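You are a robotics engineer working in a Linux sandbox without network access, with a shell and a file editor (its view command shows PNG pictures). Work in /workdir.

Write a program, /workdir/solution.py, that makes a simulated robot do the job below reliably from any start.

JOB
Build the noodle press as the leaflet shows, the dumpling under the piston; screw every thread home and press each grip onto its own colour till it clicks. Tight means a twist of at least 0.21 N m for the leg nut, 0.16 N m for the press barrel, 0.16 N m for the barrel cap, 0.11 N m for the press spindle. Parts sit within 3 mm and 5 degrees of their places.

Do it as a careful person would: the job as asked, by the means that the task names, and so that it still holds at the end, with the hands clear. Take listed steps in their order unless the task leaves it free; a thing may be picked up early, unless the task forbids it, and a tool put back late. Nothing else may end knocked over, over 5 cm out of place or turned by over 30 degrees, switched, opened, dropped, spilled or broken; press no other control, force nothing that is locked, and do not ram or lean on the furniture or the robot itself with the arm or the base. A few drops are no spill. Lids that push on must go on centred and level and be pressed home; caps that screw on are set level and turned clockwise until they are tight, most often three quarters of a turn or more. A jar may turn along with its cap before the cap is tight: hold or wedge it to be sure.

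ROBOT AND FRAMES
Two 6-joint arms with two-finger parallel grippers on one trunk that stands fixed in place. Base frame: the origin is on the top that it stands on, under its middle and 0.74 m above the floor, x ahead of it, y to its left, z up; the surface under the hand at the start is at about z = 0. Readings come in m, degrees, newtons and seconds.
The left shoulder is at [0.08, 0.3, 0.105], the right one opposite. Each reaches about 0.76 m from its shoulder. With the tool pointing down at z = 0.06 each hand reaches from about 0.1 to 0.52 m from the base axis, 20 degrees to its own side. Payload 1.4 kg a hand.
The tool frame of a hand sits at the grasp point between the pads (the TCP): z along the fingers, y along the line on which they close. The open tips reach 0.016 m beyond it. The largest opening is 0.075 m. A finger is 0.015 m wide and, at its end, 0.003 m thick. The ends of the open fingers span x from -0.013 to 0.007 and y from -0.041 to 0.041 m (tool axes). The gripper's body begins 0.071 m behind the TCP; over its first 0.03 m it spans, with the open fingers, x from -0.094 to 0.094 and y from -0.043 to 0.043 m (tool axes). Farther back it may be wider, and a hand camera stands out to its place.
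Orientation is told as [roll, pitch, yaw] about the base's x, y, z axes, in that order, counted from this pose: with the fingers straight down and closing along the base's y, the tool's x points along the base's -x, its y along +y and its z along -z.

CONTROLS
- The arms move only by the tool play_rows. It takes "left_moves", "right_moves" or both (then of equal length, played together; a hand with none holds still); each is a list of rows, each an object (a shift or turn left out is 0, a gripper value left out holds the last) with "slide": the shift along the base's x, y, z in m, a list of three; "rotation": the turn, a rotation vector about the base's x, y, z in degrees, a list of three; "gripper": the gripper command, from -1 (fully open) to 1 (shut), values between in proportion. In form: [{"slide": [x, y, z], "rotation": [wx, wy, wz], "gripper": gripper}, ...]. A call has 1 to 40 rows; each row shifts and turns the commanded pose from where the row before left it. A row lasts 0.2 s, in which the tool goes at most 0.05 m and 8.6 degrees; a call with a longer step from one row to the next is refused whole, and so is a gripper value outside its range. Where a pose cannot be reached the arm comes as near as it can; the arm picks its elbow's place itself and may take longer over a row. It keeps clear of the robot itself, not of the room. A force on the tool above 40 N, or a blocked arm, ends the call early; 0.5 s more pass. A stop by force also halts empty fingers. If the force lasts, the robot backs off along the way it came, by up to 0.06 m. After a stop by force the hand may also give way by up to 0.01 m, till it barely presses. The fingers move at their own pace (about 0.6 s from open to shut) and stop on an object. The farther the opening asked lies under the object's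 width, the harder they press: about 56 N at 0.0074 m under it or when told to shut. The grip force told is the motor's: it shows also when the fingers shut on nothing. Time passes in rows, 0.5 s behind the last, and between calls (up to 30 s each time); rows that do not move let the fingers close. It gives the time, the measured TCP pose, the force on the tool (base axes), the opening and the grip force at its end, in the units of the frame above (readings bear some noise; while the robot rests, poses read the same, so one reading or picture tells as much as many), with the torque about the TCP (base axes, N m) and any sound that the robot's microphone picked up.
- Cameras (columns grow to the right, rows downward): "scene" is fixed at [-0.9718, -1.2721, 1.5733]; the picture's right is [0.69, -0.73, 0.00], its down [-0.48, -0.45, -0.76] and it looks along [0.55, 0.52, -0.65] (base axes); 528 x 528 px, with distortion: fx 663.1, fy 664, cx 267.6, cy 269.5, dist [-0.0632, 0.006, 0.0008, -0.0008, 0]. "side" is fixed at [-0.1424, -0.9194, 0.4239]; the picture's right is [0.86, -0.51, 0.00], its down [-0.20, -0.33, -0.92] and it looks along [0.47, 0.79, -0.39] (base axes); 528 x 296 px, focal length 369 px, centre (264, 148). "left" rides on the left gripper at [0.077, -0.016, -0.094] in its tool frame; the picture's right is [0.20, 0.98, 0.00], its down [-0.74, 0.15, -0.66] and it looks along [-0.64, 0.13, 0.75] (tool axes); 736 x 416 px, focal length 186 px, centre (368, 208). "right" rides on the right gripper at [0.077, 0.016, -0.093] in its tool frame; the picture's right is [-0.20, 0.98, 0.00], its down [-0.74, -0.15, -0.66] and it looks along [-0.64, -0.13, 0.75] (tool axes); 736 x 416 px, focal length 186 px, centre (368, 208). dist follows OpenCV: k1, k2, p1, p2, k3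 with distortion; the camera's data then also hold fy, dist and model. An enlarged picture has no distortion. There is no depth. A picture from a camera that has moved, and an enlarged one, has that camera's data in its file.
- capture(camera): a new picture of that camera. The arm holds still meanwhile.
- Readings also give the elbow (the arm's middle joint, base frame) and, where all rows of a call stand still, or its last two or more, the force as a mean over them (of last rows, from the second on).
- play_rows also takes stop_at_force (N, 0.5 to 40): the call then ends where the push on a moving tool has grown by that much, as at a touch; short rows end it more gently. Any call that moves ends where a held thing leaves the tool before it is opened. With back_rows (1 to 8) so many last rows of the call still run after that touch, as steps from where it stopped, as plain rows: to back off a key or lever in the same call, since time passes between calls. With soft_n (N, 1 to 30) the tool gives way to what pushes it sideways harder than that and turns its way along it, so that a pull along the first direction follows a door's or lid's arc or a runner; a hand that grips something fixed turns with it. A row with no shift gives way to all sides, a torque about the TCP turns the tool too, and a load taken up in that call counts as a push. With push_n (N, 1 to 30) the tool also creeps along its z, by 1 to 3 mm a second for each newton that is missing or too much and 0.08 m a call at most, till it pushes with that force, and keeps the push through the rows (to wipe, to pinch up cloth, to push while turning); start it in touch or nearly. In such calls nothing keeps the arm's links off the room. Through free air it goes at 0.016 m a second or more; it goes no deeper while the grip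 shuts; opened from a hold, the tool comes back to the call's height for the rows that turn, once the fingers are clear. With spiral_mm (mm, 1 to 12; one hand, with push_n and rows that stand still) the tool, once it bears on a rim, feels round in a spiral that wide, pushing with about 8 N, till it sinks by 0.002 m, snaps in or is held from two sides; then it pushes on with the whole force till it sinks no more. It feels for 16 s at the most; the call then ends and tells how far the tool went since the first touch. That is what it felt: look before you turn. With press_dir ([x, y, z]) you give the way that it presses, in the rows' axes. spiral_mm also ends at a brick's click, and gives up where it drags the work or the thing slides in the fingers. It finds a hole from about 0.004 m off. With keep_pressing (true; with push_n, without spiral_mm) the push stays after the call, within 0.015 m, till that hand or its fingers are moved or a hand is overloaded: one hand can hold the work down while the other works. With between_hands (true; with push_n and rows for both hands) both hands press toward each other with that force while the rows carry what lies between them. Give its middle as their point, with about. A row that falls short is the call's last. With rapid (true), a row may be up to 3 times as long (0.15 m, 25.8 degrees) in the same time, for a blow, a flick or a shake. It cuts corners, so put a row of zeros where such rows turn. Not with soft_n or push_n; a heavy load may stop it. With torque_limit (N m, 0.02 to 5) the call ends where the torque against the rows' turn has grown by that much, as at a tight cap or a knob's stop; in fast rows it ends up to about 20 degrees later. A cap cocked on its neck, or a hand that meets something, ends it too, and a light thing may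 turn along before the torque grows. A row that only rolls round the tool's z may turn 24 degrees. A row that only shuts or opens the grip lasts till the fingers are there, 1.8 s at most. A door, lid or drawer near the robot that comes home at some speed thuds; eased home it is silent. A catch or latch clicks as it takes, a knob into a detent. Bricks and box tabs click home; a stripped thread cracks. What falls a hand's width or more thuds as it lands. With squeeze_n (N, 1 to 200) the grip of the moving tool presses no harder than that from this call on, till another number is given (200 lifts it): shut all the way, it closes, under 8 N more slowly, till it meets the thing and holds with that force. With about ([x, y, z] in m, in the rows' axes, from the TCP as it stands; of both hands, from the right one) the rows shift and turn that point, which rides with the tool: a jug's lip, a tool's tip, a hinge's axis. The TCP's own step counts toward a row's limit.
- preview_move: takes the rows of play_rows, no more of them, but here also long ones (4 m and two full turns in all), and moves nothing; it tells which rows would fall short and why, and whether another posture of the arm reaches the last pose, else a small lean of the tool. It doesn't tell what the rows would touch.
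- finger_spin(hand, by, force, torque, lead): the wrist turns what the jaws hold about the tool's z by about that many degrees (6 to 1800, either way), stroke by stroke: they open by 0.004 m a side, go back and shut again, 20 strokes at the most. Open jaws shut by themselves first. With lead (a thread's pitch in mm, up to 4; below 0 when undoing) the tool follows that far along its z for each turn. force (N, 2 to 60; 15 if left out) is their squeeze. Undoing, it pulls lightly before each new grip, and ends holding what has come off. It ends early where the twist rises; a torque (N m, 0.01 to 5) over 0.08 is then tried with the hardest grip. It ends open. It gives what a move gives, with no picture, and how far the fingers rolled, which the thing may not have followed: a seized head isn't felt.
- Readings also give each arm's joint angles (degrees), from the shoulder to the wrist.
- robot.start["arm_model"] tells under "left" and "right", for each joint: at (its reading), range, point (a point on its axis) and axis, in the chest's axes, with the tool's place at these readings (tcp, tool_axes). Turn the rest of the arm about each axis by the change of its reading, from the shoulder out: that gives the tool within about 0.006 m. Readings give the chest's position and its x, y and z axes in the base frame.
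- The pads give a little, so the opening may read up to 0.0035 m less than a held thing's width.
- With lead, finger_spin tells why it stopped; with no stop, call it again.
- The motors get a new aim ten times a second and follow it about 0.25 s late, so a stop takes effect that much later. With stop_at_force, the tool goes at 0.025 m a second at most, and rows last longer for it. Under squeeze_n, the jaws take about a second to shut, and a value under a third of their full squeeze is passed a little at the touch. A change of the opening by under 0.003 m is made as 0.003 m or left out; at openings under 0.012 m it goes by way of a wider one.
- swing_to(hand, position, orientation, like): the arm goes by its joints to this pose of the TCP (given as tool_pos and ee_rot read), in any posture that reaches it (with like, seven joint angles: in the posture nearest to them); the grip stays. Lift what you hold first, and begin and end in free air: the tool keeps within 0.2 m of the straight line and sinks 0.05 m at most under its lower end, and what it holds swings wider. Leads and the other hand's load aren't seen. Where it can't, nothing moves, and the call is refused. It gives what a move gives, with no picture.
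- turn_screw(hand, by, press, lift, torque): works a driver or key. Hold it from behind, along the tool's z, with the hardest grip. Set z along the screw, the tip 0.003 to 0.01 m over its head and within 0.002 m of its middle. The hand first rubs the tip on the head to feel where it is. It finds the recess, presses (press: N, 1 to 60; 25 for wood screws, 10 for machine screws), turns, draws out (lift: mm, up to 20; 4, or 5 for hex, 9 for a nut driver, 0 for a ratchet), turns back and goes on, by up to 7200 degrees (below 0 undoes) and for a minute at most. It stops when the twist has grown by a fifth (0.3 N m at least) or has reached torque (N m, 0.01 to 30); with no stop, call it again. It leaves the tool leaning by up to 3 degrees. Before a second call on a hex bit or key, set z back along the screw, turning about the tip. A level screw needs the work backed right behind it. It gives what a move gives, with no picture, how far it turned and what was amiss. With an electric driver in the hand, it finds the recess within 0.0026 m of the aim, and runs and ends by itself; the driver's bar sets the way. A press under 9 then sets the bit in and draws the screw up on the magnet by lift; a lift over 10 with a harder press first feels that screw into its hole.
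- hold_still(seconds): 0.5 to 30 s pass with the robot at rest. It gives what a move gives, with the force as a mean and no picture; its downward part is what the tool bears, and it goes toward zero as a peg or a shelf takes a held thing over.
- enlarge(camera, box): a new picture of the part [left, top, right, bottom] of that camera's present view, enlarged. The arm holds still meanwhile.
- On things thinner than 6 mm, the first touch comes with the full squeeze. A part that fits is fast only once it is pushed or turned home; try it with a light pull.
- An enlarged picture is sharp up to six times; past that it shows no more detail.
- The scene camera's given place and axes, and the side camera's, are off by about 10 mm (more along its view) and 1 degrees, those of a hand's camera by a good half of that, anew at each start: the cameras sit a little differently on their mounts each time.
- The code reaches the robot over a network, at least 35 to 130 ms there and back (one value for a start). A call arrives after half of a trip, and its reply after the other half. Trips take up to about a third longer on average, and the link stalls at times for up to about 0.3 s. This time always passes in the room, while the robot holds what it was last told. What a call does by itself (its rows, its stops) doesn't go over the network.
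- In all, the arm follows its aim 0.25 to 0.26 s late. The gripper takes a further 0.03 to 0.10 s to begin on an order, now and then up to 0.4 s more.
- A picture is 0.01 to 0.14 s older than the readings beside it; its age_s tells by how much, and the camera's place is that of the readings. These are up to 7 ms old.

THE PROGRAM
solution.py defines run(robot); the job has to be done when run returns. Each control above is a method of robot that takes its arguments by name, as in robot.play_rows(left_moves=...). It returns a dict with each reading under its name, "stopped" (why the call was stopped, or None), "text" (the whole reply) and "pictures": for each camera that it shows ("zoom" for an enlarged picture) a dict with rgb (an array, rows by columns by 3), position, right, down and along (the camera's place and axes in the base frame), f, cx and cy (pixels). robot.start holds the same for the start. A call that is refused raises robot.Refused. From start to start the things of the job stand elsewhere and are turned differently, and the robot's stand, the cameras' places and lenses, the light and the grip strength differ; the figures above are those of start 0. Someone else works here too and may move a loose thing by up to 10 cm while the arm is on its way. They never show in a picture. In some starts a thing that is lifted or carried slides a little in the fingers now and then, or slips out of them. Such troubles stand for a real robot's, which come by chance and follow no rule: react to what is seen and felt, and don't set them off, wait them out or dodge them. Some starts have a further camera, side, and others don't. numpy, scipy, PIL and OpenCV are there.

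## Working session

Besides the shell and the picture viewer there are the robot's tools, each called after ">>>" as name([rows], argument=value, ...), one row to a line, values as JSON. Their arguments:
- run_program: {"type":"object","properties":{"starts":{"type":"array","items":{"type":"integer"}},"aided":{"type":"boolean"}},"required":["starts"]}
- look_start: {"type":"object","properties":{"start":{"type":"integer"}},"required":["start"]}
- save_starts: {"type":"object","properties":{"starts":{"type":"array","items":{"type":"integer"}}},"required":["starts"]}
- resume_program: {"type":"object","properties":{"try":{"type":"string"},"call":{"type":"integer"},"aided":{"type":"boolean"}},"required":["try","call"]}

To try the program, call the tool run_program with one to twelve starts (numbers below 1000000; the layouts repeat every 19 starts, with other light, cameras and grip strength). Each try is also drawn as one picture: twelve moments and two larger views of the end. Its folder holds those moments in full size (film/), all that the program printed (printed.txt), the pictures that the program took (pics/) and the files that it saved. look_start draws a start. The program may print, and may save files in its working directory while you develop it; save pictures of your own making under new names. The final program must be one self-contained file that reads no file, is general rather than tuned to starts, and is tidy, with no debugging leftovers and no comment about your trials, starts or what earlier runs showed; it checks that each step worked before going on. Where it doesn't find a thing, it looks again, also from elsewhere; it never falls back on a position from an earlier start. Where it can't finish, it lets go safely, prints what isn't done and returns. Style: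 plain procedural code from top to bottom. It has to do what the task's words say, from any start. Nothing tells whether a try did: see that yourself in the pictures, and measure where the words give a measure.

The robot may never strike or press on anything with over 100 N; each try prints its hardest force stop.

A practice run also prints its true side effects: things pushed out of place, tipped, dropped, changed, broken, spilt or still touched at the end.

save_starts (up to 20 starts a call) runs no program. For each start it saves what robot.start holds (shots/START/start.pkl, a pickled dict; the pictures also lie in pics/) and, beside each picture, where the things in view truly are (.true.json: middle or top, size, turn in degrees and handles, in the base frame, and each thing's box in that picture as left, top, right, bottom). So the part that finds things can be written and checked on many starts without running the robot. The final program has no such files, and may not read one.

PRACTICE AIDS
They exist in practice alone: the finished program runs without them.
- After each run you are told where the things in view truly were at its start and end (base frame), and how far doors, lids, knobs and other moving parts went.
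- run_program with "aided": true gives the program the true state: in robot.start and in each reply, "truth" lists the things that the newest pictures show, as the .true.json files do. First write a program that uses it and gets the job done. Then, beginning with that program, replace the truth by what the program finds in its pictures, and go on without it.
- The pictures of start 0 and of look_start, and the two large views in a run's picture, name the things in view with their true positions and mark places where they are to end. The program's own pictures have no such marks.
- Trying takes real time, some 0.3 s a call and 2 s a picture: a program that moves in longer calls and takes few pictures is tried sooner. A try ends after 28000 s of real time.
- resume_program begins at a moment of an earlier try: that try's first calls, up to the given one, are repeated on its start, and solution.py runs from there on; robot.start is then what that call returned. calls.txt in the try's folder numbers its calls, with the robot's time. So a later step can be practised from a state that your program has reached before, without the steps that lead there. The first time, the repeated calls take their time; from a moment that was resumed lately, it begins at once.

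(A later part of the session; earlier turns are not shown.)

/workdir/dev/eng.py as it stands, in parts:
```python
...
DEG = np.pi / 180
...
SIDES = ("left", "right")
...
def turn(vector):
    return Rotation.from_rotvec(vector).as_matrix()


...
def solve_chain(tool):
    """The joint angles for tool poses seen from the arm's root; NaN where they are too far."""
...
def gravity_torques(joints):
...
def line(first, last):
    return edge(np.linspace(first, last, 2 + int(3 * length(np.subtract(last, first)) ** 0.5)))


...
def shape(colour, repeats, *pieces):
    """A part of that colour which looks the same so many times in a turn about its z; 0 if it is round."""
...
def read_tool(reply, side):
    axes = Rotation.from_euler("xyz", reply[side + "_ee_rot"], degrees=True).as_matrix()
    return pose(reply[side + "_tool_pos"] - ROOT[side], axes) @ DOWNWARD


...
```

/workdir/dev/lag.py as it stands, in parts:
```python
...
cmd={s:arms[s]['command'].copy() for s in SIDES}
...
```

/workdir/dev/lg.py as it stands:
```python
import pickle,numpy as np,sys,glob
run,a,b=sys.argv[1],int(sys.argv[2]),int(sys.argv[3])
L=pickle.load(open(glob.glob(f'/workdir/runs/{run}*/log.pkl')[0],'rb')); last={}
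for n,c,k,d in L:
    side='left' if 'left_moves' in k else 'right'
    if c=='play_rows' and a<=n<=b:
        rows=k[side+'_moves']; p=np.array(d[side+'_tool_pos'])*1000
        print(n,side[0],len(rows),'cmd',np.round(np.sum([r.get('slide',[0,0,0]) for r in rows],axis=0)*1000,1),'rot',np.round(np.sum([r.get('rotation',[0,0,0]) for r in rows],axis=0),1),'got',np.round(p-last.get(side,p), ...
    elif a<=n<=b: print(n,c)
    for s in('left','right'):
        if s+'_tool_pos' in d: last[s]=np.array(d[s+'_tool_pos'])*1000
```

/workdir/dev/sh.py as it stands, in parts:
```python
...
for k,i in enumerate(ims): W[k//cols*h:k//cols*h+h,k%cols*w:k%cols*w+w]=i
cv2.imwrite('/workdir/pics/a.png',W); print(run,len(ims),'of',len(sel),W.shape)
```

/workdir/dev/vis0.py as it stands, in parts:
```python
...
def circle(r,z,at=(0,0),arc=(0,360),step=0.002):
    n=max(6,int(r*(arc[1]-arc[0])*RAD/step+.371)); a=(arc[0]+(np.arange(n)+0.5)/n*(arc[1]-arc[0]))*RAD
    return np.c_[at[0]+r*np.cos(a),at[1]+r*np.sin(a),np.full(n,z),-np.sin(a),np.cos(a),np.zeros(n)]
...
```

```bash
cd /workdir && awk '/take leg 2/,/find leg 2/' runs/055_start1/trace.txt | cut -c1-170 | head -30; python dev/lg.py 055 143 203 | grep -v enlarge | cut -c1-150 | tail -42
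```

```text
[126 t132] take leg 2 left cost 1.28 placing 0.41 tilt 23 [0.465 0.023 0.005]
   [144 t149] fit [-6.5  1.3 30.6  0.8  1.9] [-6.5  0.7 30.1  0.3  2.5] F[ 3 -1  0] T0.02 g13.4 [([0.402, 0.227], -90.0, 1, 0.046)]
   [152 t158] fit [-0.2 -0.1 25.   0.   0.7] [-1.  -0.7 24.3  0.3  1. ] F[-1  1 -3] T-0.09 g13.4 [([0.405, 0.226], -92.0, 1, 0.04)]
   [160 t167] fit [-0.  -0.9 24.4  0.1 -0. ] [-0.7 -0.6 23.6  0.2  0.3] F[ 0  0 -4] T-0.02 g13.4 [([0.405, 0.226], -92.0, 2, 0.04)]
   [168 t177] fit [-3.   1.8 24.4  0.4  0.4] [-3.4  1.7 23.7  0.3  0.6] F[ 0  0 -4] T0.02 g13.4 [([0.402, 0.228], -92.0, 2, 0.04)]
   [176 t186] fit [-0.4  0.  25.6  0.1  0.5] [-0.9 -0.7 25.1  0.2  0.6] F[ 1 -1 -4] T0.04 g13.4 [([0.405, 0.226], -92.0, 2, 0.041)]
   [184 t195] fit [-1.  -1.8 26.3 -0.   0.4] [-1.4 -2.  25.8  0.1  0.5] F[ 0  1 -3] T-0.01 g13.4 [([0.404, 0.225], -92.0, 2, 0.042)]
   [192 t205] fit [ 0.7 -2.4 25.4 -0.1 -0.2] [ 0.6 -2.2 25.2  0.  -0.1] F[ 0  0 -3] T-0.03 g13.4 [([0.406, 0.225], -92.0, 3, 0.041)]
   [198 t213] entered [ 5.3 -5.  18.9 -0.1 -0.5] F[ 0 -2  8] T0.05 g13.4
   [199 t214] lowered [ 4.9 -5.2 18.2 -0.3 -0.7] F[-2  0 16] T0.05 g13.4 [([0.41, 0.221], -92.0, 4, 0.036)]
   [205 t220] looked from elsewhere leg 2 0.12 []
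   [207 t222] looked from elsewhere leg 2 0.35 []
leg 2: it is not where it was put
[207 t222] find leg 2
156 l 1 cmd [ 5.1 -0.6 -2.2] rot [ 0.2 -1.4  0.1] got [ 4.6 -2.3 -2.2] F [0.8, 0.8, -0.7] gap 0.0134  {} 
157 l 4 cmd [7.  7.5 0. ] rot [ 0.3 -0.1  0.3] got [8.6 7.2 0.6] F [-2.3, -0.1, -2.2] gap 0.0134  {} 
158 l 8 cmd [-14.6 -16.   -5.1] rot [10.7 -9.8  0.3] got [-13.1 -13.   -2.6] F [1.4, 0.9, 7.3] gap 0.0134  {} 
159 l 3 cmd [-4.  -2.4 10.4] rot [-0.4  0.3  0.7] got [-3.5 -3.5  4.8] F [0.4, 0.0, -3.6] gap 0.0134  {} 
161 l 5 cmd [ 8.  -7.7  6.8] rot [10.2 10.4 -0.5] got [  9.9 -11.6   9.9] F [-3.9, 1.3, -2.3] gap 0.0134  {} 
162 l 1 cmd [-2.3  3.9 -6.4] rot [ 1.3  0.9 -0.2] got [-3.   3.5 -5. ] F [-0.2, 0.4, -1.0] gap 0.0134  {} 
163 l 1 cmd [ 0.8  0.8 -3.9] rot [ 0.2 -0.4 -0.2] got [-3.1  1.5 -4.6] F [0.0, -0.6, 0.7] gap 0.0134  {} 
164 l 1 cmd [ 3.9 -0.8 -3. ] rot [-0.3 -1.1 -0.4] got [ 4.3 -0.8 -3.3] F [1.4, -0.4, 0.4] gap 0.0134  {} 
165 l 4 cmd [ 6.3 -7.1  0.4] rot [-0.3  0.  -0.3] got [ 7.6 -6.5  0. ] F [-3.5, 1.3, -1.5] gap 0.0134  {} 
166 l 8 cmd [-14.4  15.4  -4.1] rot [-10.5  -9.9   0.3] got [-11.1  13.5  -1.8] F [1.3, -1.5, 6.3] gap 0.0134  {} 
167 l 3 cmd [-5.3  2.8 10.6] rot [0.3 0.3 0.1] got [-7.   3.9  5. ] F [-0.5, 0.3, -4.2] gap 0.0134  {} 
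169 l 5 cmd [ -6.2 -11.    4.5] rot [ 10.3 -11.   -0.1] got [-11.8 -10.5   4.1] F [3.1, 0.4, 0.1] gap 0.0134  {} 
170 l 1 cmd [ 5.1 -1.8 -2.9] rot [-0.3 -1.8  0.6] got [ 4.4  0.1 -2.7] F [2.6, -0.8, -0.8] gap 0.0134  {} 
171 l 1 cmd [ 0.7 -2.  -2.7] rot [-0.3 -0.   0.2] got [ 2.1 -2.  -0.7] F [1.5, 0.2, -0.7] gap 0.0134  {} 
172 l 1 cmd [-1.4  0.  -5.7] rot [ 0.2  0.7 -0.2] got [-1.   0.4 -5.8] F [-1.6, 0.6, 0.1] gap 0.0134  {} 
173 l 4 cmd [-7.1 -7.2  0. ] rot [-0.   0.2 -0.3] got [-2.9 -8.6  0.4] F [2.3, 0.1, -0.3] gap 0.0134  {} 
174 l 8 cmd [15.9 15.8 -2.4] rot [-10.5  11.1  -0.3] got [15.6 15.8 -0.1] F [-3.7, 0.2, 0.1] gap 0.0134  {} 
175 l 3 cmd [-4.3  2.7 10.6] rot [ 0.1  0.8 -0.4] got [-3.8  3.3  6.2] F [1.0, -1.0, -3.8] gap 0.0134  {} 
177 l 5 cmd [-8.3  8.2  3.4] rot [-10.5 -11.4  -0.4] got [-14.5  10.7   2.1] F [2.7, -0.7, -1.3] gap 0.0134  {} 
178 l 1 cmd [ 5.9 -2.9 -1.9] rot [-0.8 -1.7 -0.1] got [ 5.7 -2.8 -1.2] F [2.3, -1.1, 0.6] gap 0.0134  {} 
179 l 1 cmd [ 0.2 -0.1 -3.2] rot [0.  0.2 0.4] got [ 1.6 -1.5 -1. ] F [0.1, 0.2, 0.1] gap 0.0134  {} 
180 l 1 cmd [-1.6  0.2 -6. ] rot [0.1 0.6 0.3] got [-1.2  1.3 -5.6] F [0.0, -1.4, 1.0] gap 0.0134  {} 
181 l 4 cmd [-7.   6.8 -0.4] rot [0.2 0.2 0.3] got [-2.8  4.5 -0.2] F [3.3, -0.9, -0.6] gap 0.0134  {} 
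182 l 8 cmd [ 16.3 -15.3  -2.6] rot [10.5 11.7 -0.3] got [ 16.7 -16.   -0.5] F [-3.0, 2.0, 1.9] gap 0.0134  {} 
183 l 3 cmd [-6.1  1.5 10.8] rot [0.5 0.4 0.3] got [-6.6  1.   7.2] F [-0.2, 0.7, -3.3] gap 0.0134  {} 
185 l 5 cmd [10.4 11.7  4.8] rot [-10.6   9.9  -0.2] got [12.9 14.2  6.5] F [-3.3, -1.2, -3.0] gap 0.0134  {} 
186 l 1 cmd [-2.4 -1.3 -4.9] rot [-1.   0.8 -0.7] got [-3.9 -1.8 -4.8] F [0.6, 0.0, 0.6] gap 0.0134  {} 
187 l 1 cmd [ 1.5  0.5 -2.6] rot [ 0.1 -0.6 -0. ] got [-2.5  0.1 -2.3] F [1.7, 0.0, -0.1] gap 0.0134  {} 
188 l 1 cmd [ 4.   0.4 -4. ] rot [ 0.2 -1.   0.1] got [ 3.2 -0.6 -2.5] F [-1.1, 0.8, 0.0] gap 0.0134  {} 
189 l 4 cmd [ 7.4  7.3 -1.5] rot [ 0.2 -0.2  0.1] got [ 8.   8.1 -3.3] F [-3.1, -1.1, -1.9] gap 0.0134  {} 
190 l 8 cmd [-14.9 -16.   -2.7] rot [ 10.6 -10.1   0.2] got [-11.4 -13.3  -0.6] F [1.8, 0.8, 3.8] gap 0.0134  {} 
191 l 3 cmd [-4.8 -4.4 10.8] rot [-0.5  0.6  1.1] got [-5.2 -7.2  6.2] F [0.1, 0.3, -2.9] gap 0.0134  {} 
193 l 5 cmd [ 7.9 -7.6  5.3] rot [10.4 10.9 -0.2] got [ 10.7 -10.3   8.5] F [-3.9, 1.6, -3.2] gap 0.0134  {} 
194 l 1 cmd [-2.9  2.7 -6.3] rot [ 1.2  0.6 -0.3] got [-5.2  3.2 -5.1] F [0.0, 1.4, -0.7] gap 0.0134  {} 
195 l 1 cmd [ 2.3 -0.5 -3.7] rot [-0.2 -0.6 -0.3] got [-1.2  1.3 -4.4] F [2.1, -0.5, 0.0] gap 0.0134  {} 
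196 l 1 cmd [ 3.6 -1.5 -3. ] rot [-0.4 -0.9 -0.2] got [ 3.8 -1.5 -2.8] F [1.4, -0.5, -0.2] gap 0.0134  {} 
197 l 4 cmd [ 6.6 -6.7 -0.1] rot [-0.   0.  -0.1] got [ 9.6 -7.5 -0.2] F [-3.2, 1.7, -2.1] gap 0.0134  {} 
198 l 8 cmd [-14.3  15.2  -4.4] rot [-10.3 -10.    0.2] got [-13.2  13.4  -2.6] F [0.3, -2.4, 7.5] gap 0.0134  {} 
199 l 2 cmd [-0.  -0.  -4.5] rot [-0.  0.  0.] got [-0.6  0.1 -0.7] F [-2.3, -0.3, 15.5] gap 0.0134  {} 
200 l 1 cmd [0 0 0] rot [0 0 0] got [ 0.5 -0.6  1.6] F [0.4, -0.2, -0.6] gap 0.0254  {'squeeze_n': 200} 
201 l 3 cmd [-17.5   1.   35.9] rot [-0.  0.  0.] got [-15.2   3.1  26.8] F [0.5, -1.3, -2.3] gap 0.0254  {} 
202 l 4 cmd [-10.1  -2.1  52.7] rot [-2.3 -4.2  7.4] got [-10.5  -2.7  53.3] F [1.1, 0.7, -1.5] gap 0.0254  {} 
```

```bash
cd /workdir/dev && cat lag.py | head -40; cat > fr1.py <<'E'
from dbg import *
import sys,glob
def load(run):
    L=pickle.load(open(glob.glob(f'/workdir/runs/{run}*/log.pkl')[0],'rb')); out=[]; cmd={}; read={}
    for n,c,k,d in L:
        if 'left_tool_pos' not in d: continue
        for side in SIDES:
            T=read_tool(d,side)
            rows=k.get(side+'_moves') if c=='play_rows' else None
            if rows and side in cmd:
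                C=cmd[side].copy(); path=[C.copy()]
                for r in rows:
                    C[:3,3]+=r.get('slide',[0,0,0]); C[:3,:3]=turn(np.array(r.get('rotation',[0,0,0]))*DEG)@C[:3,:3]; path.append(C.copy())
                out.append(dict(n=n,side=side,t=d['t'],q0=solve_chain(read[side]),q=solve_chain(T),c=solve_chain(np.array(path)),stopped=d['stopped'],k={a:b for a,b in k.items() if 'moves' not in a},F=np.array(d[side+'_wrist_force']),gap=d[side+'_finger_gap'],grip=d[side+'_finger_force'],text=d['text'],C=C,T=T))
                cmd[side]=C
                if d['stopped'] or k.get('push_n'): cmd[side]=T
            elif side not in cmd: cmd[side]=T
            read[side]=T
    return out
if __name__=='__main__':
    for o in load(sys.argv[1]):
        if int(sys.argv[2])<=o['n']<=int(sys.argv[3]):
            print(o['n'],o['side'][0],'dcmd',np.round((o['c'][-1]-o['c'][0])/DEG,2),'dq',np.round((o['q']-o['q0'])/DEG,2),'cmd-q',np.round((o['c'][-1]-o['q'])/DEG,2),o['stopped'] or '')
E
python fr1.py 055 153 197
```

```text
import sys,pickle,glob
from dbg import *
def walk(run):
    L=pickle.load(open(glob.glob(f'/workdir/runs/{run}*/log.pkl')[0],'rb'))
    return L
from harness import restore
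restore('011',110)
cmd={s:arms[s]['command'].copy() for s in SIDES}
for n,c,kw,d in walk('012'):
    if c!='play_rows': continue
    for s in SIDES:
        if s+'_moves' in kw:
            q0=solve_chain(cmd[s])
            for r in kw[s+'_moves']:
                cmd[s][:3,3]+=r.get('slide',[0,0,0]); cmd[s][:3,:3]=turn(np.array(r.get('rotation',[0,0,0]))*DEG)@cmd[s][:3,:3]
            q=solve_chain(eng.read_tool(d,s)); qc=solve_chain(cmd[s])
            print(n,s[0],'%.1f'%d['t'],'dcmd',((qc-q0)/DEG).round(2),'lag',((q-qc)/DEG).round(2))
            if d['stopped']: cmd[s]=eng.read_tool(d,s)
153 l dcmd [  8.02   8.26 -11.49  11.08 -14.3   -4.01] dq [  7.6    7.73 -11.48  10.77 -12.73  -2.46] cmd-q [ 0.28  0.57 -0.77  1.58 -1.45 -0.44] 
154 l dcmd [ 0.56  0.55  0.6  -0.26 -1.51 -1.13] dq [ 0.76  0.78 -0.08  0.55 -1.58 -1.17] cmd-q [ 0.07  0.33 -0.08  0.78 -1.38 -0.4 ] 
155 l dcmd [-0.19 -0.21  1.2  -1.38  0.04  0.07] dq [-0.11 -0.05  1.29 -0.25 -0.36 -0.15] cmd-q [-0.01  0.17 -0.17 -0.35 -0.98 -0.18] 
156 l dcmd [-0.19 -0.08  0.66 -1.96  0.41  0.22] dq [-0.33 -0.05  0.64 -1.9   0.06 -0.  ] cmd-q [ 0.14  0.13 -0.15 -0.41 -0.63  0.04] 
157 l dcmd [ 1.12  1.35 -1.77  0.55  0.07 -0.91] dq [ 1.17  1.1  -1.51 -0.13 -0.03 -0.78] cmd-q [ 0.1   0.38 -0.41  0.26 -0.53 -0.09] 
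158 l dcmd [ -8.93  -9.93  13.57 -12.18  14.46   4.6 ] dq [ -8.59  -9.98  13.16 -11.95  14.33   2.81] cmd-q [-0.25  0.44 -0.01  0.04 -0.4   1.69] 
159 l dcmd [-0.42 -0.81 -1.55  2.67  0.08  1.22] dq [-0.66 -0.47 -0.67  1.49  0.38  1.62] cmd-q [-0.01  0.1  -0.89  1.22 -0.7   1.29] 
161 l dcmd [ -4.37  13.73 -19.49  18.71   7.91   1.55] dq [ -4.43  13.19 -19.51  18.19   7.11   1.97] cmd-q [ 0.06  0.64 -0.87  1.74  0.11  0.87] 
162 l dcmd [ 0.02  0.44  0.96 -0.25  0.9  -0.44] dq [ 0.08  0.67  0.27  0.62  0.65 -0.08] cmd-q [-0.    0.41 -0.18  0.87  0.36  0.51] 
163 l dcmd [ 0.01 -0.2   1.19 -1.4   0.25 -0.3 ] dq [-0.03  0.03  1.03 -0.27  0.25  0.07] cmd-q [ 0.03  0.18 -0.02 -0.26  0.36  0.13] 
164 l dcmd [ 0.01 -0.17  0.94 -1.96 -0.   -0.45] dq [-0.07  0.01  0.77 -1.86  0.32 -0.07] cmd-q [ 0.11 -0.01  0.14 -0.36  0.04 -0.25] 
165 l dcmd [-0.62  1.75 -2.48  0.75 -0.21  0.34] dq [-0.6   1.22 -1.64 -0.42 -0.03 -0.05] cmd-q [ 0.08  0.52 -0.71  0.81 -0.14  0.14] 
166 l dcmd [  5.41 -15.05  20.71 -18.36  -8.65  -2.65] dq [  5.34 -14.58  19.74 -18.16  -8.77  -2.08] cmd-q [ 0.16  0.06  0.27  0.62 -0.03 -0.43] 
167 l dcmd [ 0.14 -1.26 -1.13  2.74  0.21 -0.13] dq [ 0.11 -1.12 -0.11  2.02  0.42 -0.49] cmd-q [ 0.19 -0.09 -0.74  1.33 -0.23 -0.06] 
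169 l dcmd [-9.32 -6.73  9.22 -9.58 15.8   2.21] dq [-9.32 -6.59  8.66 -7.58 15.11  1.3 ] cmd-q [ 0.19 -0.23 -0.19 -0.66  0.46  0.85] 
170 l dcmd [-0.24  0.1   1.2  -2.85  0.75  0.59] dq [-0.06 -0.17  1.42 -2.81  0.79  0.15] cmd-q [ 0.    0.03 -0.4  -0.7   0.42  1.28] 
171 l dcmd [-0.18  0.37  0.25 -0.6  -0.04  0.46] dq [-0.19  0.06  0.34 -1.05  0.17  0.59] cmd-q [ 0.01  0.34 -0.49 -0.25  0.21  1.16] 
172 l dcmd [ 0.    0.48  0.6  -0.41 -0.22 -0.12] dq [ 0.01  0.44  0.74 -0.65 -0.    0.06] cmd-q [ 0.    0.38 -0.63 -0.01 -0.    0.97] 
173 l dcmd [-1.7  -0.6   0.39  0.9   0.63  1.39] dq [-1.82 -0.06  0.05  0.15  1.02  1.44] cmd-q [ 0.13 -0.16 -0.28  0.75 -0.39  0.92] 
174 l dcmd [ 10.92   7.72 -10.82   9.54 -17.16  -3.7 ] dq [ 10.81   6.83 -10.32   9.17 -16.75  -2.59] cmd-q [ 0.24  0.72 -0.78  1.12 -0.8  -0.18] 
175 l dcmd [ 0.39 -0.67 -1.87  3.29 -0.42 -0.72] dq [ 0.49 -0.05 -1.69  3.   -0.41 -0.7 ] cmd-q [ 0.14  0.1  -0.96  1.41 -0.82 -0.21] 
177 l dcmd [  5.96 -12.86  16.49 -16.62 -10.41  -1.19] dq [  5.91 -12.8   15.94 -14.34  -9.79  -1.29] cmd-q [ 0.18  0.04 -0.41 -0.87 -1.44 -0.1 ] 
178 l dcmd [-0.07  0.14  1.21 -3.18 -0.5   0.37] dq [ 0.04 -0.04  1.22 -3.11 -0.83 -0.05] cmd-q [ 0.07  0.22 -0.42 -0.93 -1.11  0.32] 
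179 l dcmd [-0.13  0.27  0.46 -0.62  0.34  0.41] dq [-0.23  0.15  0.29 -0.85  0.04  0.06] cmd-q [ 0.17  0.33 -0.25 -0.7  -0.8   0.67] 
180 l dcmd [-0.1   0.31  0.86 -0.65  0.3   0.31] dq [ 0.23  0.26  0.91 -0.78 -0.08  0.02] cmd-q [-0.16  0.38 -0.31 -0.56 -0.42  0.96] 
181 l dcmd [ 1.08 -1.61  1.36  0.52 -0.34 -0.7 ] dq [ 0.65 -1.41  1.6  -0.99  0.11  0.03] cmd-q [ 0.26  0.19 -0.55  0.95 -0.86  0.23] 
182 l dcmd [ -6.97  14.79 -18.9   17.39  10.64   1.33] dq [ -6.82  14.45 -18.88  17.3    9.98   0.61] cmd-q [ 0.11  0.53 -0.56  1.03 -0.2   0.94] 
183 l dcmd [-0.2  -1.28 -1.18  2.93  0.54  0.34] dq [-0.25 -0.91 -0.87  2.67  0.49  0.56] cmd-q [ 0.15  0.16 -0.88  1.29 -0.16  0.72] 
185 l dcmd [  8.26   9.21 -12.41  11.64 -14.13  -3.88] dq [  8.23   8.82 -12.46  11.25 -12.89  -2.84] cmd-q [ 0.18  0.55 -0.82  1.68 -1.4  -0.32] 
186 l dcmd [ 0.25  0.35  0.76 -0.29 -1.26 -0.7 ] dq [ 0.24  0.53  0.46  0.37 -1.43 -0.56] cmd-q [ 0.2   0.36 -0.52  1.03 -1.23 -0.46] 
187 l dcmd [ 0.02 -0.16  0.8  -1.2   0.15 -0.11] dq [ 0.05 -0.13  0.67 -0.13 -0.18 -0.13] cmd-q [ 0.17  0.34 -0.39 -0.04 -0.9  -0.44] 
188 l dcmd [-0.03  0.06  0.88 -1.9   0.33  0.02] dq [-0.1   0.05  0.56 -1.4   0.08 -0.03] cmd-q [ 0.23  0.34 -0.07 -0.55 -0.66 -0.39] 
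189 l dcmd [ 1.13  1.39 -1.47  0.1  -0.05 -1.08] dq [ 1.27  1.29 -0.88 -0.67 -0.08 -1.16] cmd-q [ 0.08  0.44 -0.66  0.23 -0.63 -0.3 ] 
190 l dcmd [ -8.86 -10.39  13.71 -12.28  14.28   4.24] dq [ -8.55 -10.25  13.19 -12.43  14.13   2.25] cmd-q [-0.22  0.3  -0.15  0.38 -0.48  1.69] 
191 l dcmd [-0.73 -0.67 -1.88  3.14  0.21  1.9 ] dq [-1.22 -0.64 -0.83  1.93  0.45  2.57] cmd-q [ 0.27  0.27 -1.19  1.59 -0.72  1.02] 
193 l dcmd [ -4.39  14.18 -19.76  19.04   8.1    1.84] dq [ -4.2   13.98 -20.28  18.91   7.15   1.98] cmd-q [ 0.07  0.47 -0.67  1.72  0.23  0.87] 
194 l dcmd [-0.2   0.13  1.35 -0.57  0.96 -0.25] dq [-0.21  0.26  0.86  0.51  0.97  0.02] cmd-q [ 0.08  0.34 -0.18  0.64  0.22  0.61] 
195 l dcmd [ 0.   -0.1   0.98 -1.61 -0.01 -0.29] dq [ 0.08  0.03  0.98 -0.68  0.12 -0.06] cmd-q [ 0.    0.21 -0.18 -0.29  0.09  0.37] 
196 l dcmd [-0.01 -0.06  0.78 -1.76 -0.14 -0.19] dq [-0.01 -0.04  0.69 -1.7  -0.09 -0.05] cmd-q [ 0.01  0.19 -0.09 -0.35  0.05  0.23] 
197 l dcmd [-0.65  1.91 -2.57  0.79  0.07  0.54] dq [-0.67  1.86 -2.44 -0.09  0.08  0.14] cmd-q [ 0.02  0.24 -0.21  0.54  0.04  0.63] 
```

```bash
cd /workdir/dev && cat > fr2.py <<'E'
from fr1 import *
from scipy.optimize import least_squares
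def prep(run,side):
    D=[o for o in load(run) if o['side']==side]; out=[]
    for a,b in zip(D,D[1:]):
        if b['stopped'] or a['stopped'] or b['k'].get('push_n') or np.isnan(b['c']).any() or b['k'].get('torque_limit'): continue
        b['pause']=max(b['t']-a['t']-.5-.2*(len(b['c'])-1),0); out.append(b)
    return out
def arrays(D,dt=.05):
    N=int((.2*10+.5+1.5)/dt); C=np.zeros((len(D),N,6)); M=np.zeros((len(D),N)); Q0=np.zeros((len(D),6))
    for i,o in enumerate(D):
        n=len(o['c'])-1; end=.2*n+.5; t=end-dt*np.arange(N)[::-1]
        C[i]=np.array([np.interp(t-DELAY,.2*np.arange(n+1),o['c'][:,j]) for j in range(6)]).T
        M[i]=t>-min(o['pause'],1.5); Q0[i]=o['q0'] if t[0]<=0 else C[i,0]
    return C,M,Q0
DELAY=.1
def sim(C,M,Q0,s,d,T,dt=.05):
    q=Q0.copy()
    for k in range(C.shape[1]):
        e=C[:,k]-q-s; q+=M[:,k]*(1-np.exp(-dt/T))*(e-np.clip(e,-d,d))
    return q
if __name__=='__main__':
  for run in sys.argv[1:]:
    for side in SIDES:
        D=prep(run,side)
        if len(D)<14: continue
        C,M,Q0=arrays(D); Q=np.array([o['q'] for o in D]); G=gravity_torques(Q)
        print(run,side,len(D))
        for j in range(6):
            def res(p): return (sim(C[:,:,j],M,Q0[:,j],(p[0]+p[1]*G[:,j])*DEG,np.abs(p[2]+p[3]*np.abs(G[:,j]))*DEG,abs(p[4]))-Q[:,j])/DEG
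            r=least_squares(lambda p:np.r_[res(p),.03*p[[1,3]],.2*(p[4]-.2)],[0,0,.3,0,.2],loss='cauchy',f_scale=.15)
            e=res(r.x); raw=np.array([(o['c'][-1,j]-o['c'][0,j]-o['q'][j]+o['q0'][j]) for o in D])/DEG
            print('  j%d s %.2f %+.3f*G  d %.2f %+.3f*|G|  T %.2f | G %.1f±%.1f | med|res| %.2f p90 %.2f  raw %.2f %.2f'%(j+1,*r.x,G[:,j].mean(),G[:,j].std(),np.median(abs(e)),np.percentile(abs(e),90),np.median(abs(raw)),np.percentile(abs(raw),90)))
E
python fr2.py 055 049 010_start0 010_start8
```

```text
055 left 219
  j1 s 0.03 -0.000*G  d -0.07 +0.000*|G|  T 0.11 | G 0.0±0.0 | med|res| 0.15 p90 0.57  raw 0.19 0.53
  j2 s 0.10 +0.028*G  d 0.17 -0.004*|G|  T 0.14 | G 4.8±2.3 | med|res| 0.21 p90 0.61  raw 0.26 0.84
  j3 s 3.65 -0.798*G  d -0.51 +0.151*|G|  T 0.11 | G 4.9±0.2 | med|res| 0.27 p90 0.78  raw 0.32 1.03
  j4 s 0.34 +0.034*G  d 0.52 +0.386*|G|  T 0.22 | G 0.4±0.2 | med|res| 0.21 p90 0.71  raw 0.65 1.85
  j5 s -0.48 -1.029*G  d 0.37 +0.910*|G|  T 0.22 | G 0.0±0.1 | med|res| 0.15 p90 0.73  raw 0.41 1.73
  j6 s 0.49 +0.000*G  d 0.64 -0.000*|G|  T 0.21 | G 0.0±0.0 | med|res| 0.15 p90 0.65  raw 0.61 2.30
049 left 625
  j1 s -0.10 -0.000*G  d 0.26 -0.000*|G|  T 0.09 | G 0.0±0.0 | med|res| 0.19 p90 0.88  raw 0.11 0.41
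  j2 s 0.45 -0.045*G  d 0.24 +0.033*|G|  T 0.07 | G 4.8±2.5 | med|res| 0.21 p90 0.75  raw 0.19 0.66
  j3 s -0.57 +0.053*G  d -0.33 +0.128*|G|  T 0.09 | G 4.9±0.3 | med|res| 0.25 p90 0.92  raw 0.22 0.78
  j4 s -0.00 +0.007*G  d 0.50 +0.403*|G|  T 0.21 | G 0.4±0.3 | med|res| 0.30 p90 1.15  raw 0.34 1.29
  j5 s -0.42 +1.174*G  d 0.92 -1.235*|G|  T 0.01 | G -0.0±0.1 | med|res| 0.16 p90 0.67  raw 0.21 1.00
  j6 s -1.61 +0.000*G  d 2.91 +0.000*|G|  T 0.22 | G -0.0±0.0 | med|res| 0.29 p90 4.42  raw 0.31 2.15
010_start0 right 28
  j1 s -0.07 +0.000*G  d 0.15 +0.000*|G|  T 0.07 | G 0.0±0.0 | med|res| 0.15 p90 0.27  raw 0.25 0.54
  j2 s 0.12 -0.046*G  d 0.02 -0.042*|G|  T -0.15 | G 3.0±1.7 | med|res| 0.10 p90 0.28  raw 0.25 0.48
  j3 s -3.05 +0.608*G  d 2.09 -0.400*|G|  T 0.11 | G 4.7±0.1 | med|res| 0.12 p90 0.33  raw 0.34 0.68
  j4 s 0.11 +0.011*G  d 0.22 +0.615*|G|  T 0.25 | G 0.2±0.2 | med|res| 0.11 p90 0.28  raw 0.83 1.51
  j5 s 0.01 -0.171*G  d 0.41 +1.241*|G|  T 0.22 | G 0.0±0.2 | med|res| 0.08 p90 0.37  raw 1.41 2.18
  j6 s 0.07 +0.000*G  d 0.41 -0.000*|G|  T 0.23 | G -0.0±0.0 | med|res| 0.16 p90 0.39  raw 1.34 2.17
010_start8 left 19
  j1 s -0.34 +0.000*G  d 0.00 -0.000*|G|  T 0.06 | G 0.0±0.0 | med|res| 0.16 p90 0.77  raw 0.27 0.83
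  j2 s 0.46 -0.063*G  d 0.63 -0.149*|G|  T 0.11 | G 3.5±1.5 | med|res| 0.16 p90 0.67  raw 0.44 0.91
  j3 s 0.58 -0.081*G  d 1.42 -0.277*|G|  T 0.18 | G 4.7±0.2 | med|res| 0.12 p90 0.63  raw 0.40 0.93
  j4 s -0.62 +1.171*G  d 0.79 -0.397*|G|  T 0.15 | G 0.3±0.2 | med|res| 0.16 p90 0.78  raw 0.42 1.44
  j5 s -0.04 -1.821*G  d 0.25 +1.130*|G|  T 0.21 | G 0.1±0.1 | med|res| 0.12 p90 0.54  raw 0.95 2.06
  j6 s 0.95 +0.000*G  d 0.71 +0.000*|G|  T 0.19 | G -0.0±0.0 | med|res| 0.41 p90 0.71  raw 1.13 2.64
010_start8 right 21
  j1 s 0.02 -0.000*G  d 0.00 -0.000*|G|  T 0.13 | G 0.0±0.0 | med|res| 0.05 p90 0.22  raw 0.14 0.46
  j2 s 0.38 -0.116*G  d 0.54 -0.215*|G|  T 0.06 | G 2.9±1.3 | med|res| 0.07 p90 0.25  raw 0.29 0.55
  j3 s 4.84 -1.069*G  d 3.84 -0.852*|G|  T -0.13 | G 4.7±0.1 | med|res| 0.07 p90 0.21  raw 0.23 0.56
  j4 s -0.08 +0.255*G  d 0.26 -0.063*|G|  T 0.32 | G 0.3±0.2 | med|res| 0.08 p90 0.43  raw 0.86 1.23
  j5 s 0.19 +0.571*G  d 0.27 +0.648*|G|  T 0.26 | G -0.1±0.1 | med|res| 0.07 p90 0.28  raw 1.08 2.05
  j6 s -0.06 -0.000*G  d 0.41 +0.000*|G|  T 0.20 | G -0.0±0.0 | med|res| 0.10 p90 0.29  raw 0.69 1.96
```

```bash
cd /workdir/dev && cat > fr3.py <<'E'
from fr1 import *
W=np.full((6*150,1500,3),255,np.uint8)
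D=[o for o in load(sys.argv[1]) if o['side']==sys.argv[2]][:int(sys.argv[3])]; sx=1480/len(D)
for j in range(6):
    y0=75+150*j; cv2.line(W,(0,y0),(1500,y0),(180,180,180)); [cv2.line(W,(0,y0+k),(1500,y0+k),(230,230,230)) for k in(-30,30,-60,60)]
    for i,o in enumerate(D):
        e=(o['c'][-1,j]-o['q'][j])/DEG; d=(o['c'][-1,j]-o['c'][-2 if len(o['c'])>1 else 0,j])/DEG
        if np.isnan(e): continue
        col=(0,0,255) if d>.3 else (255,0,0) if d<-.3 else (0,150,0)
        cv2.circle(W,(int(10+i*sx),int(y0-np.clip(e*30,-73,73))),2,col,-1)
        if j==0 and o['stopped']: cv2.line(W,(int(10+i*sx),0),(int(10+i*sx),900),(0,200,200))
        if j==0 and i%20==0: cv2.putText(W,str(o['n']),(int(10+i*sx),12),0,.4,(0,0,0))
cv2.imwrite('/workdir/pics/a.png',W)
E
python fr3.py 049 left 420; grep -c . /dev/null; python - <<'E'
from fr1 import *
import collections,re
c=collections.Counter()
for run in('049','055'):
  for o in load(run):
    for l in o['text'].split('\n'):
        if not l.startswith(('left_','right_','chest','t:','truth')): c[re.sub(r'[\d.]+','#',l)[:150]]+=1
print(c.most_common(12))
E
```

```text
0
[("left joints allow a turn about the tool's z of: [#, -#]", 826), ("left joints allow a turn about the tool's z of: [#, #]", 70), ("right joints allow a turn about the tool's z of: [#, -#]", 23), ('stopped in row # (left hand): the torque grew by the amount asked; the commanded pose is now the measured one', 5), ('heard: thud', 2)]
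```

```bash
cd /workdir; wc -l src/*.py; ls dev runs | head -150
```

```text
   154 src/p1_arm.py
   220 src/p2_shapes.py
   164 src/p3_belief.py
   251 src/p4_sight.py
   257 src/p5_motion.py
   391 src/p6_finding.py
   332 src/p7_handling.py
    83 src/p8_fitting.py
   140 src/p9_screwing.py
   189 src/pa_job.py
  2181 total
dev:
__pycache__
b005.pkl
ba.py
ba2.pkl
ba2.py
build.py
cal0.pkl
cal0.py
cams0.pkl
carve.py
data.py
dbg.py
dims.py
ed.py
eng.py
fr1.py
fr2.py
fr3.py
full.py
guardfit.py
harness.py
kerr.py
kerr2.py
kerr3.py
kin.py
kin0.py
lag.py
layouts.py
lg.py
look1.py
look2.py
look3.py
models0.py
mv0.py
replay.py
sh.py
src_bak_0710
steps.py
t1.py
t10.py
t11.py
t12.py
t13.py
t14.py
t2.py
t3.py
t4.py
t5.py
t6.py
t7.py
t8.py
t9.py
traced.py
vis0.py

runs:
002_start0
003_start11
004_start0
005_start0
006_start0
007_start0
008_start0
008_start1
008_start8
009_start1
009_start8
010_start0
010_start1
010_start8
011_start0
012_start0
013_start0
014_start0
015_start0
016_start0
017_start0
018_start0
019_start0
020_start0
021_start0
022_start0
023_start0
024_start0
025_start0
026_start0
027_start0
028_start0
029_start0
030_start0
031_start0
032_start0
033_start0
034_start0
035_start0
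036_start0
037_start0
038_start0
039_start0
040_start0
041_start0
042_start0
043_start0
044_start0
045_start0
046_start0
047_start0
048_start0
049_start1
050_start1
051_start1
052_start1
053_start1
054_start1
055_start1
```

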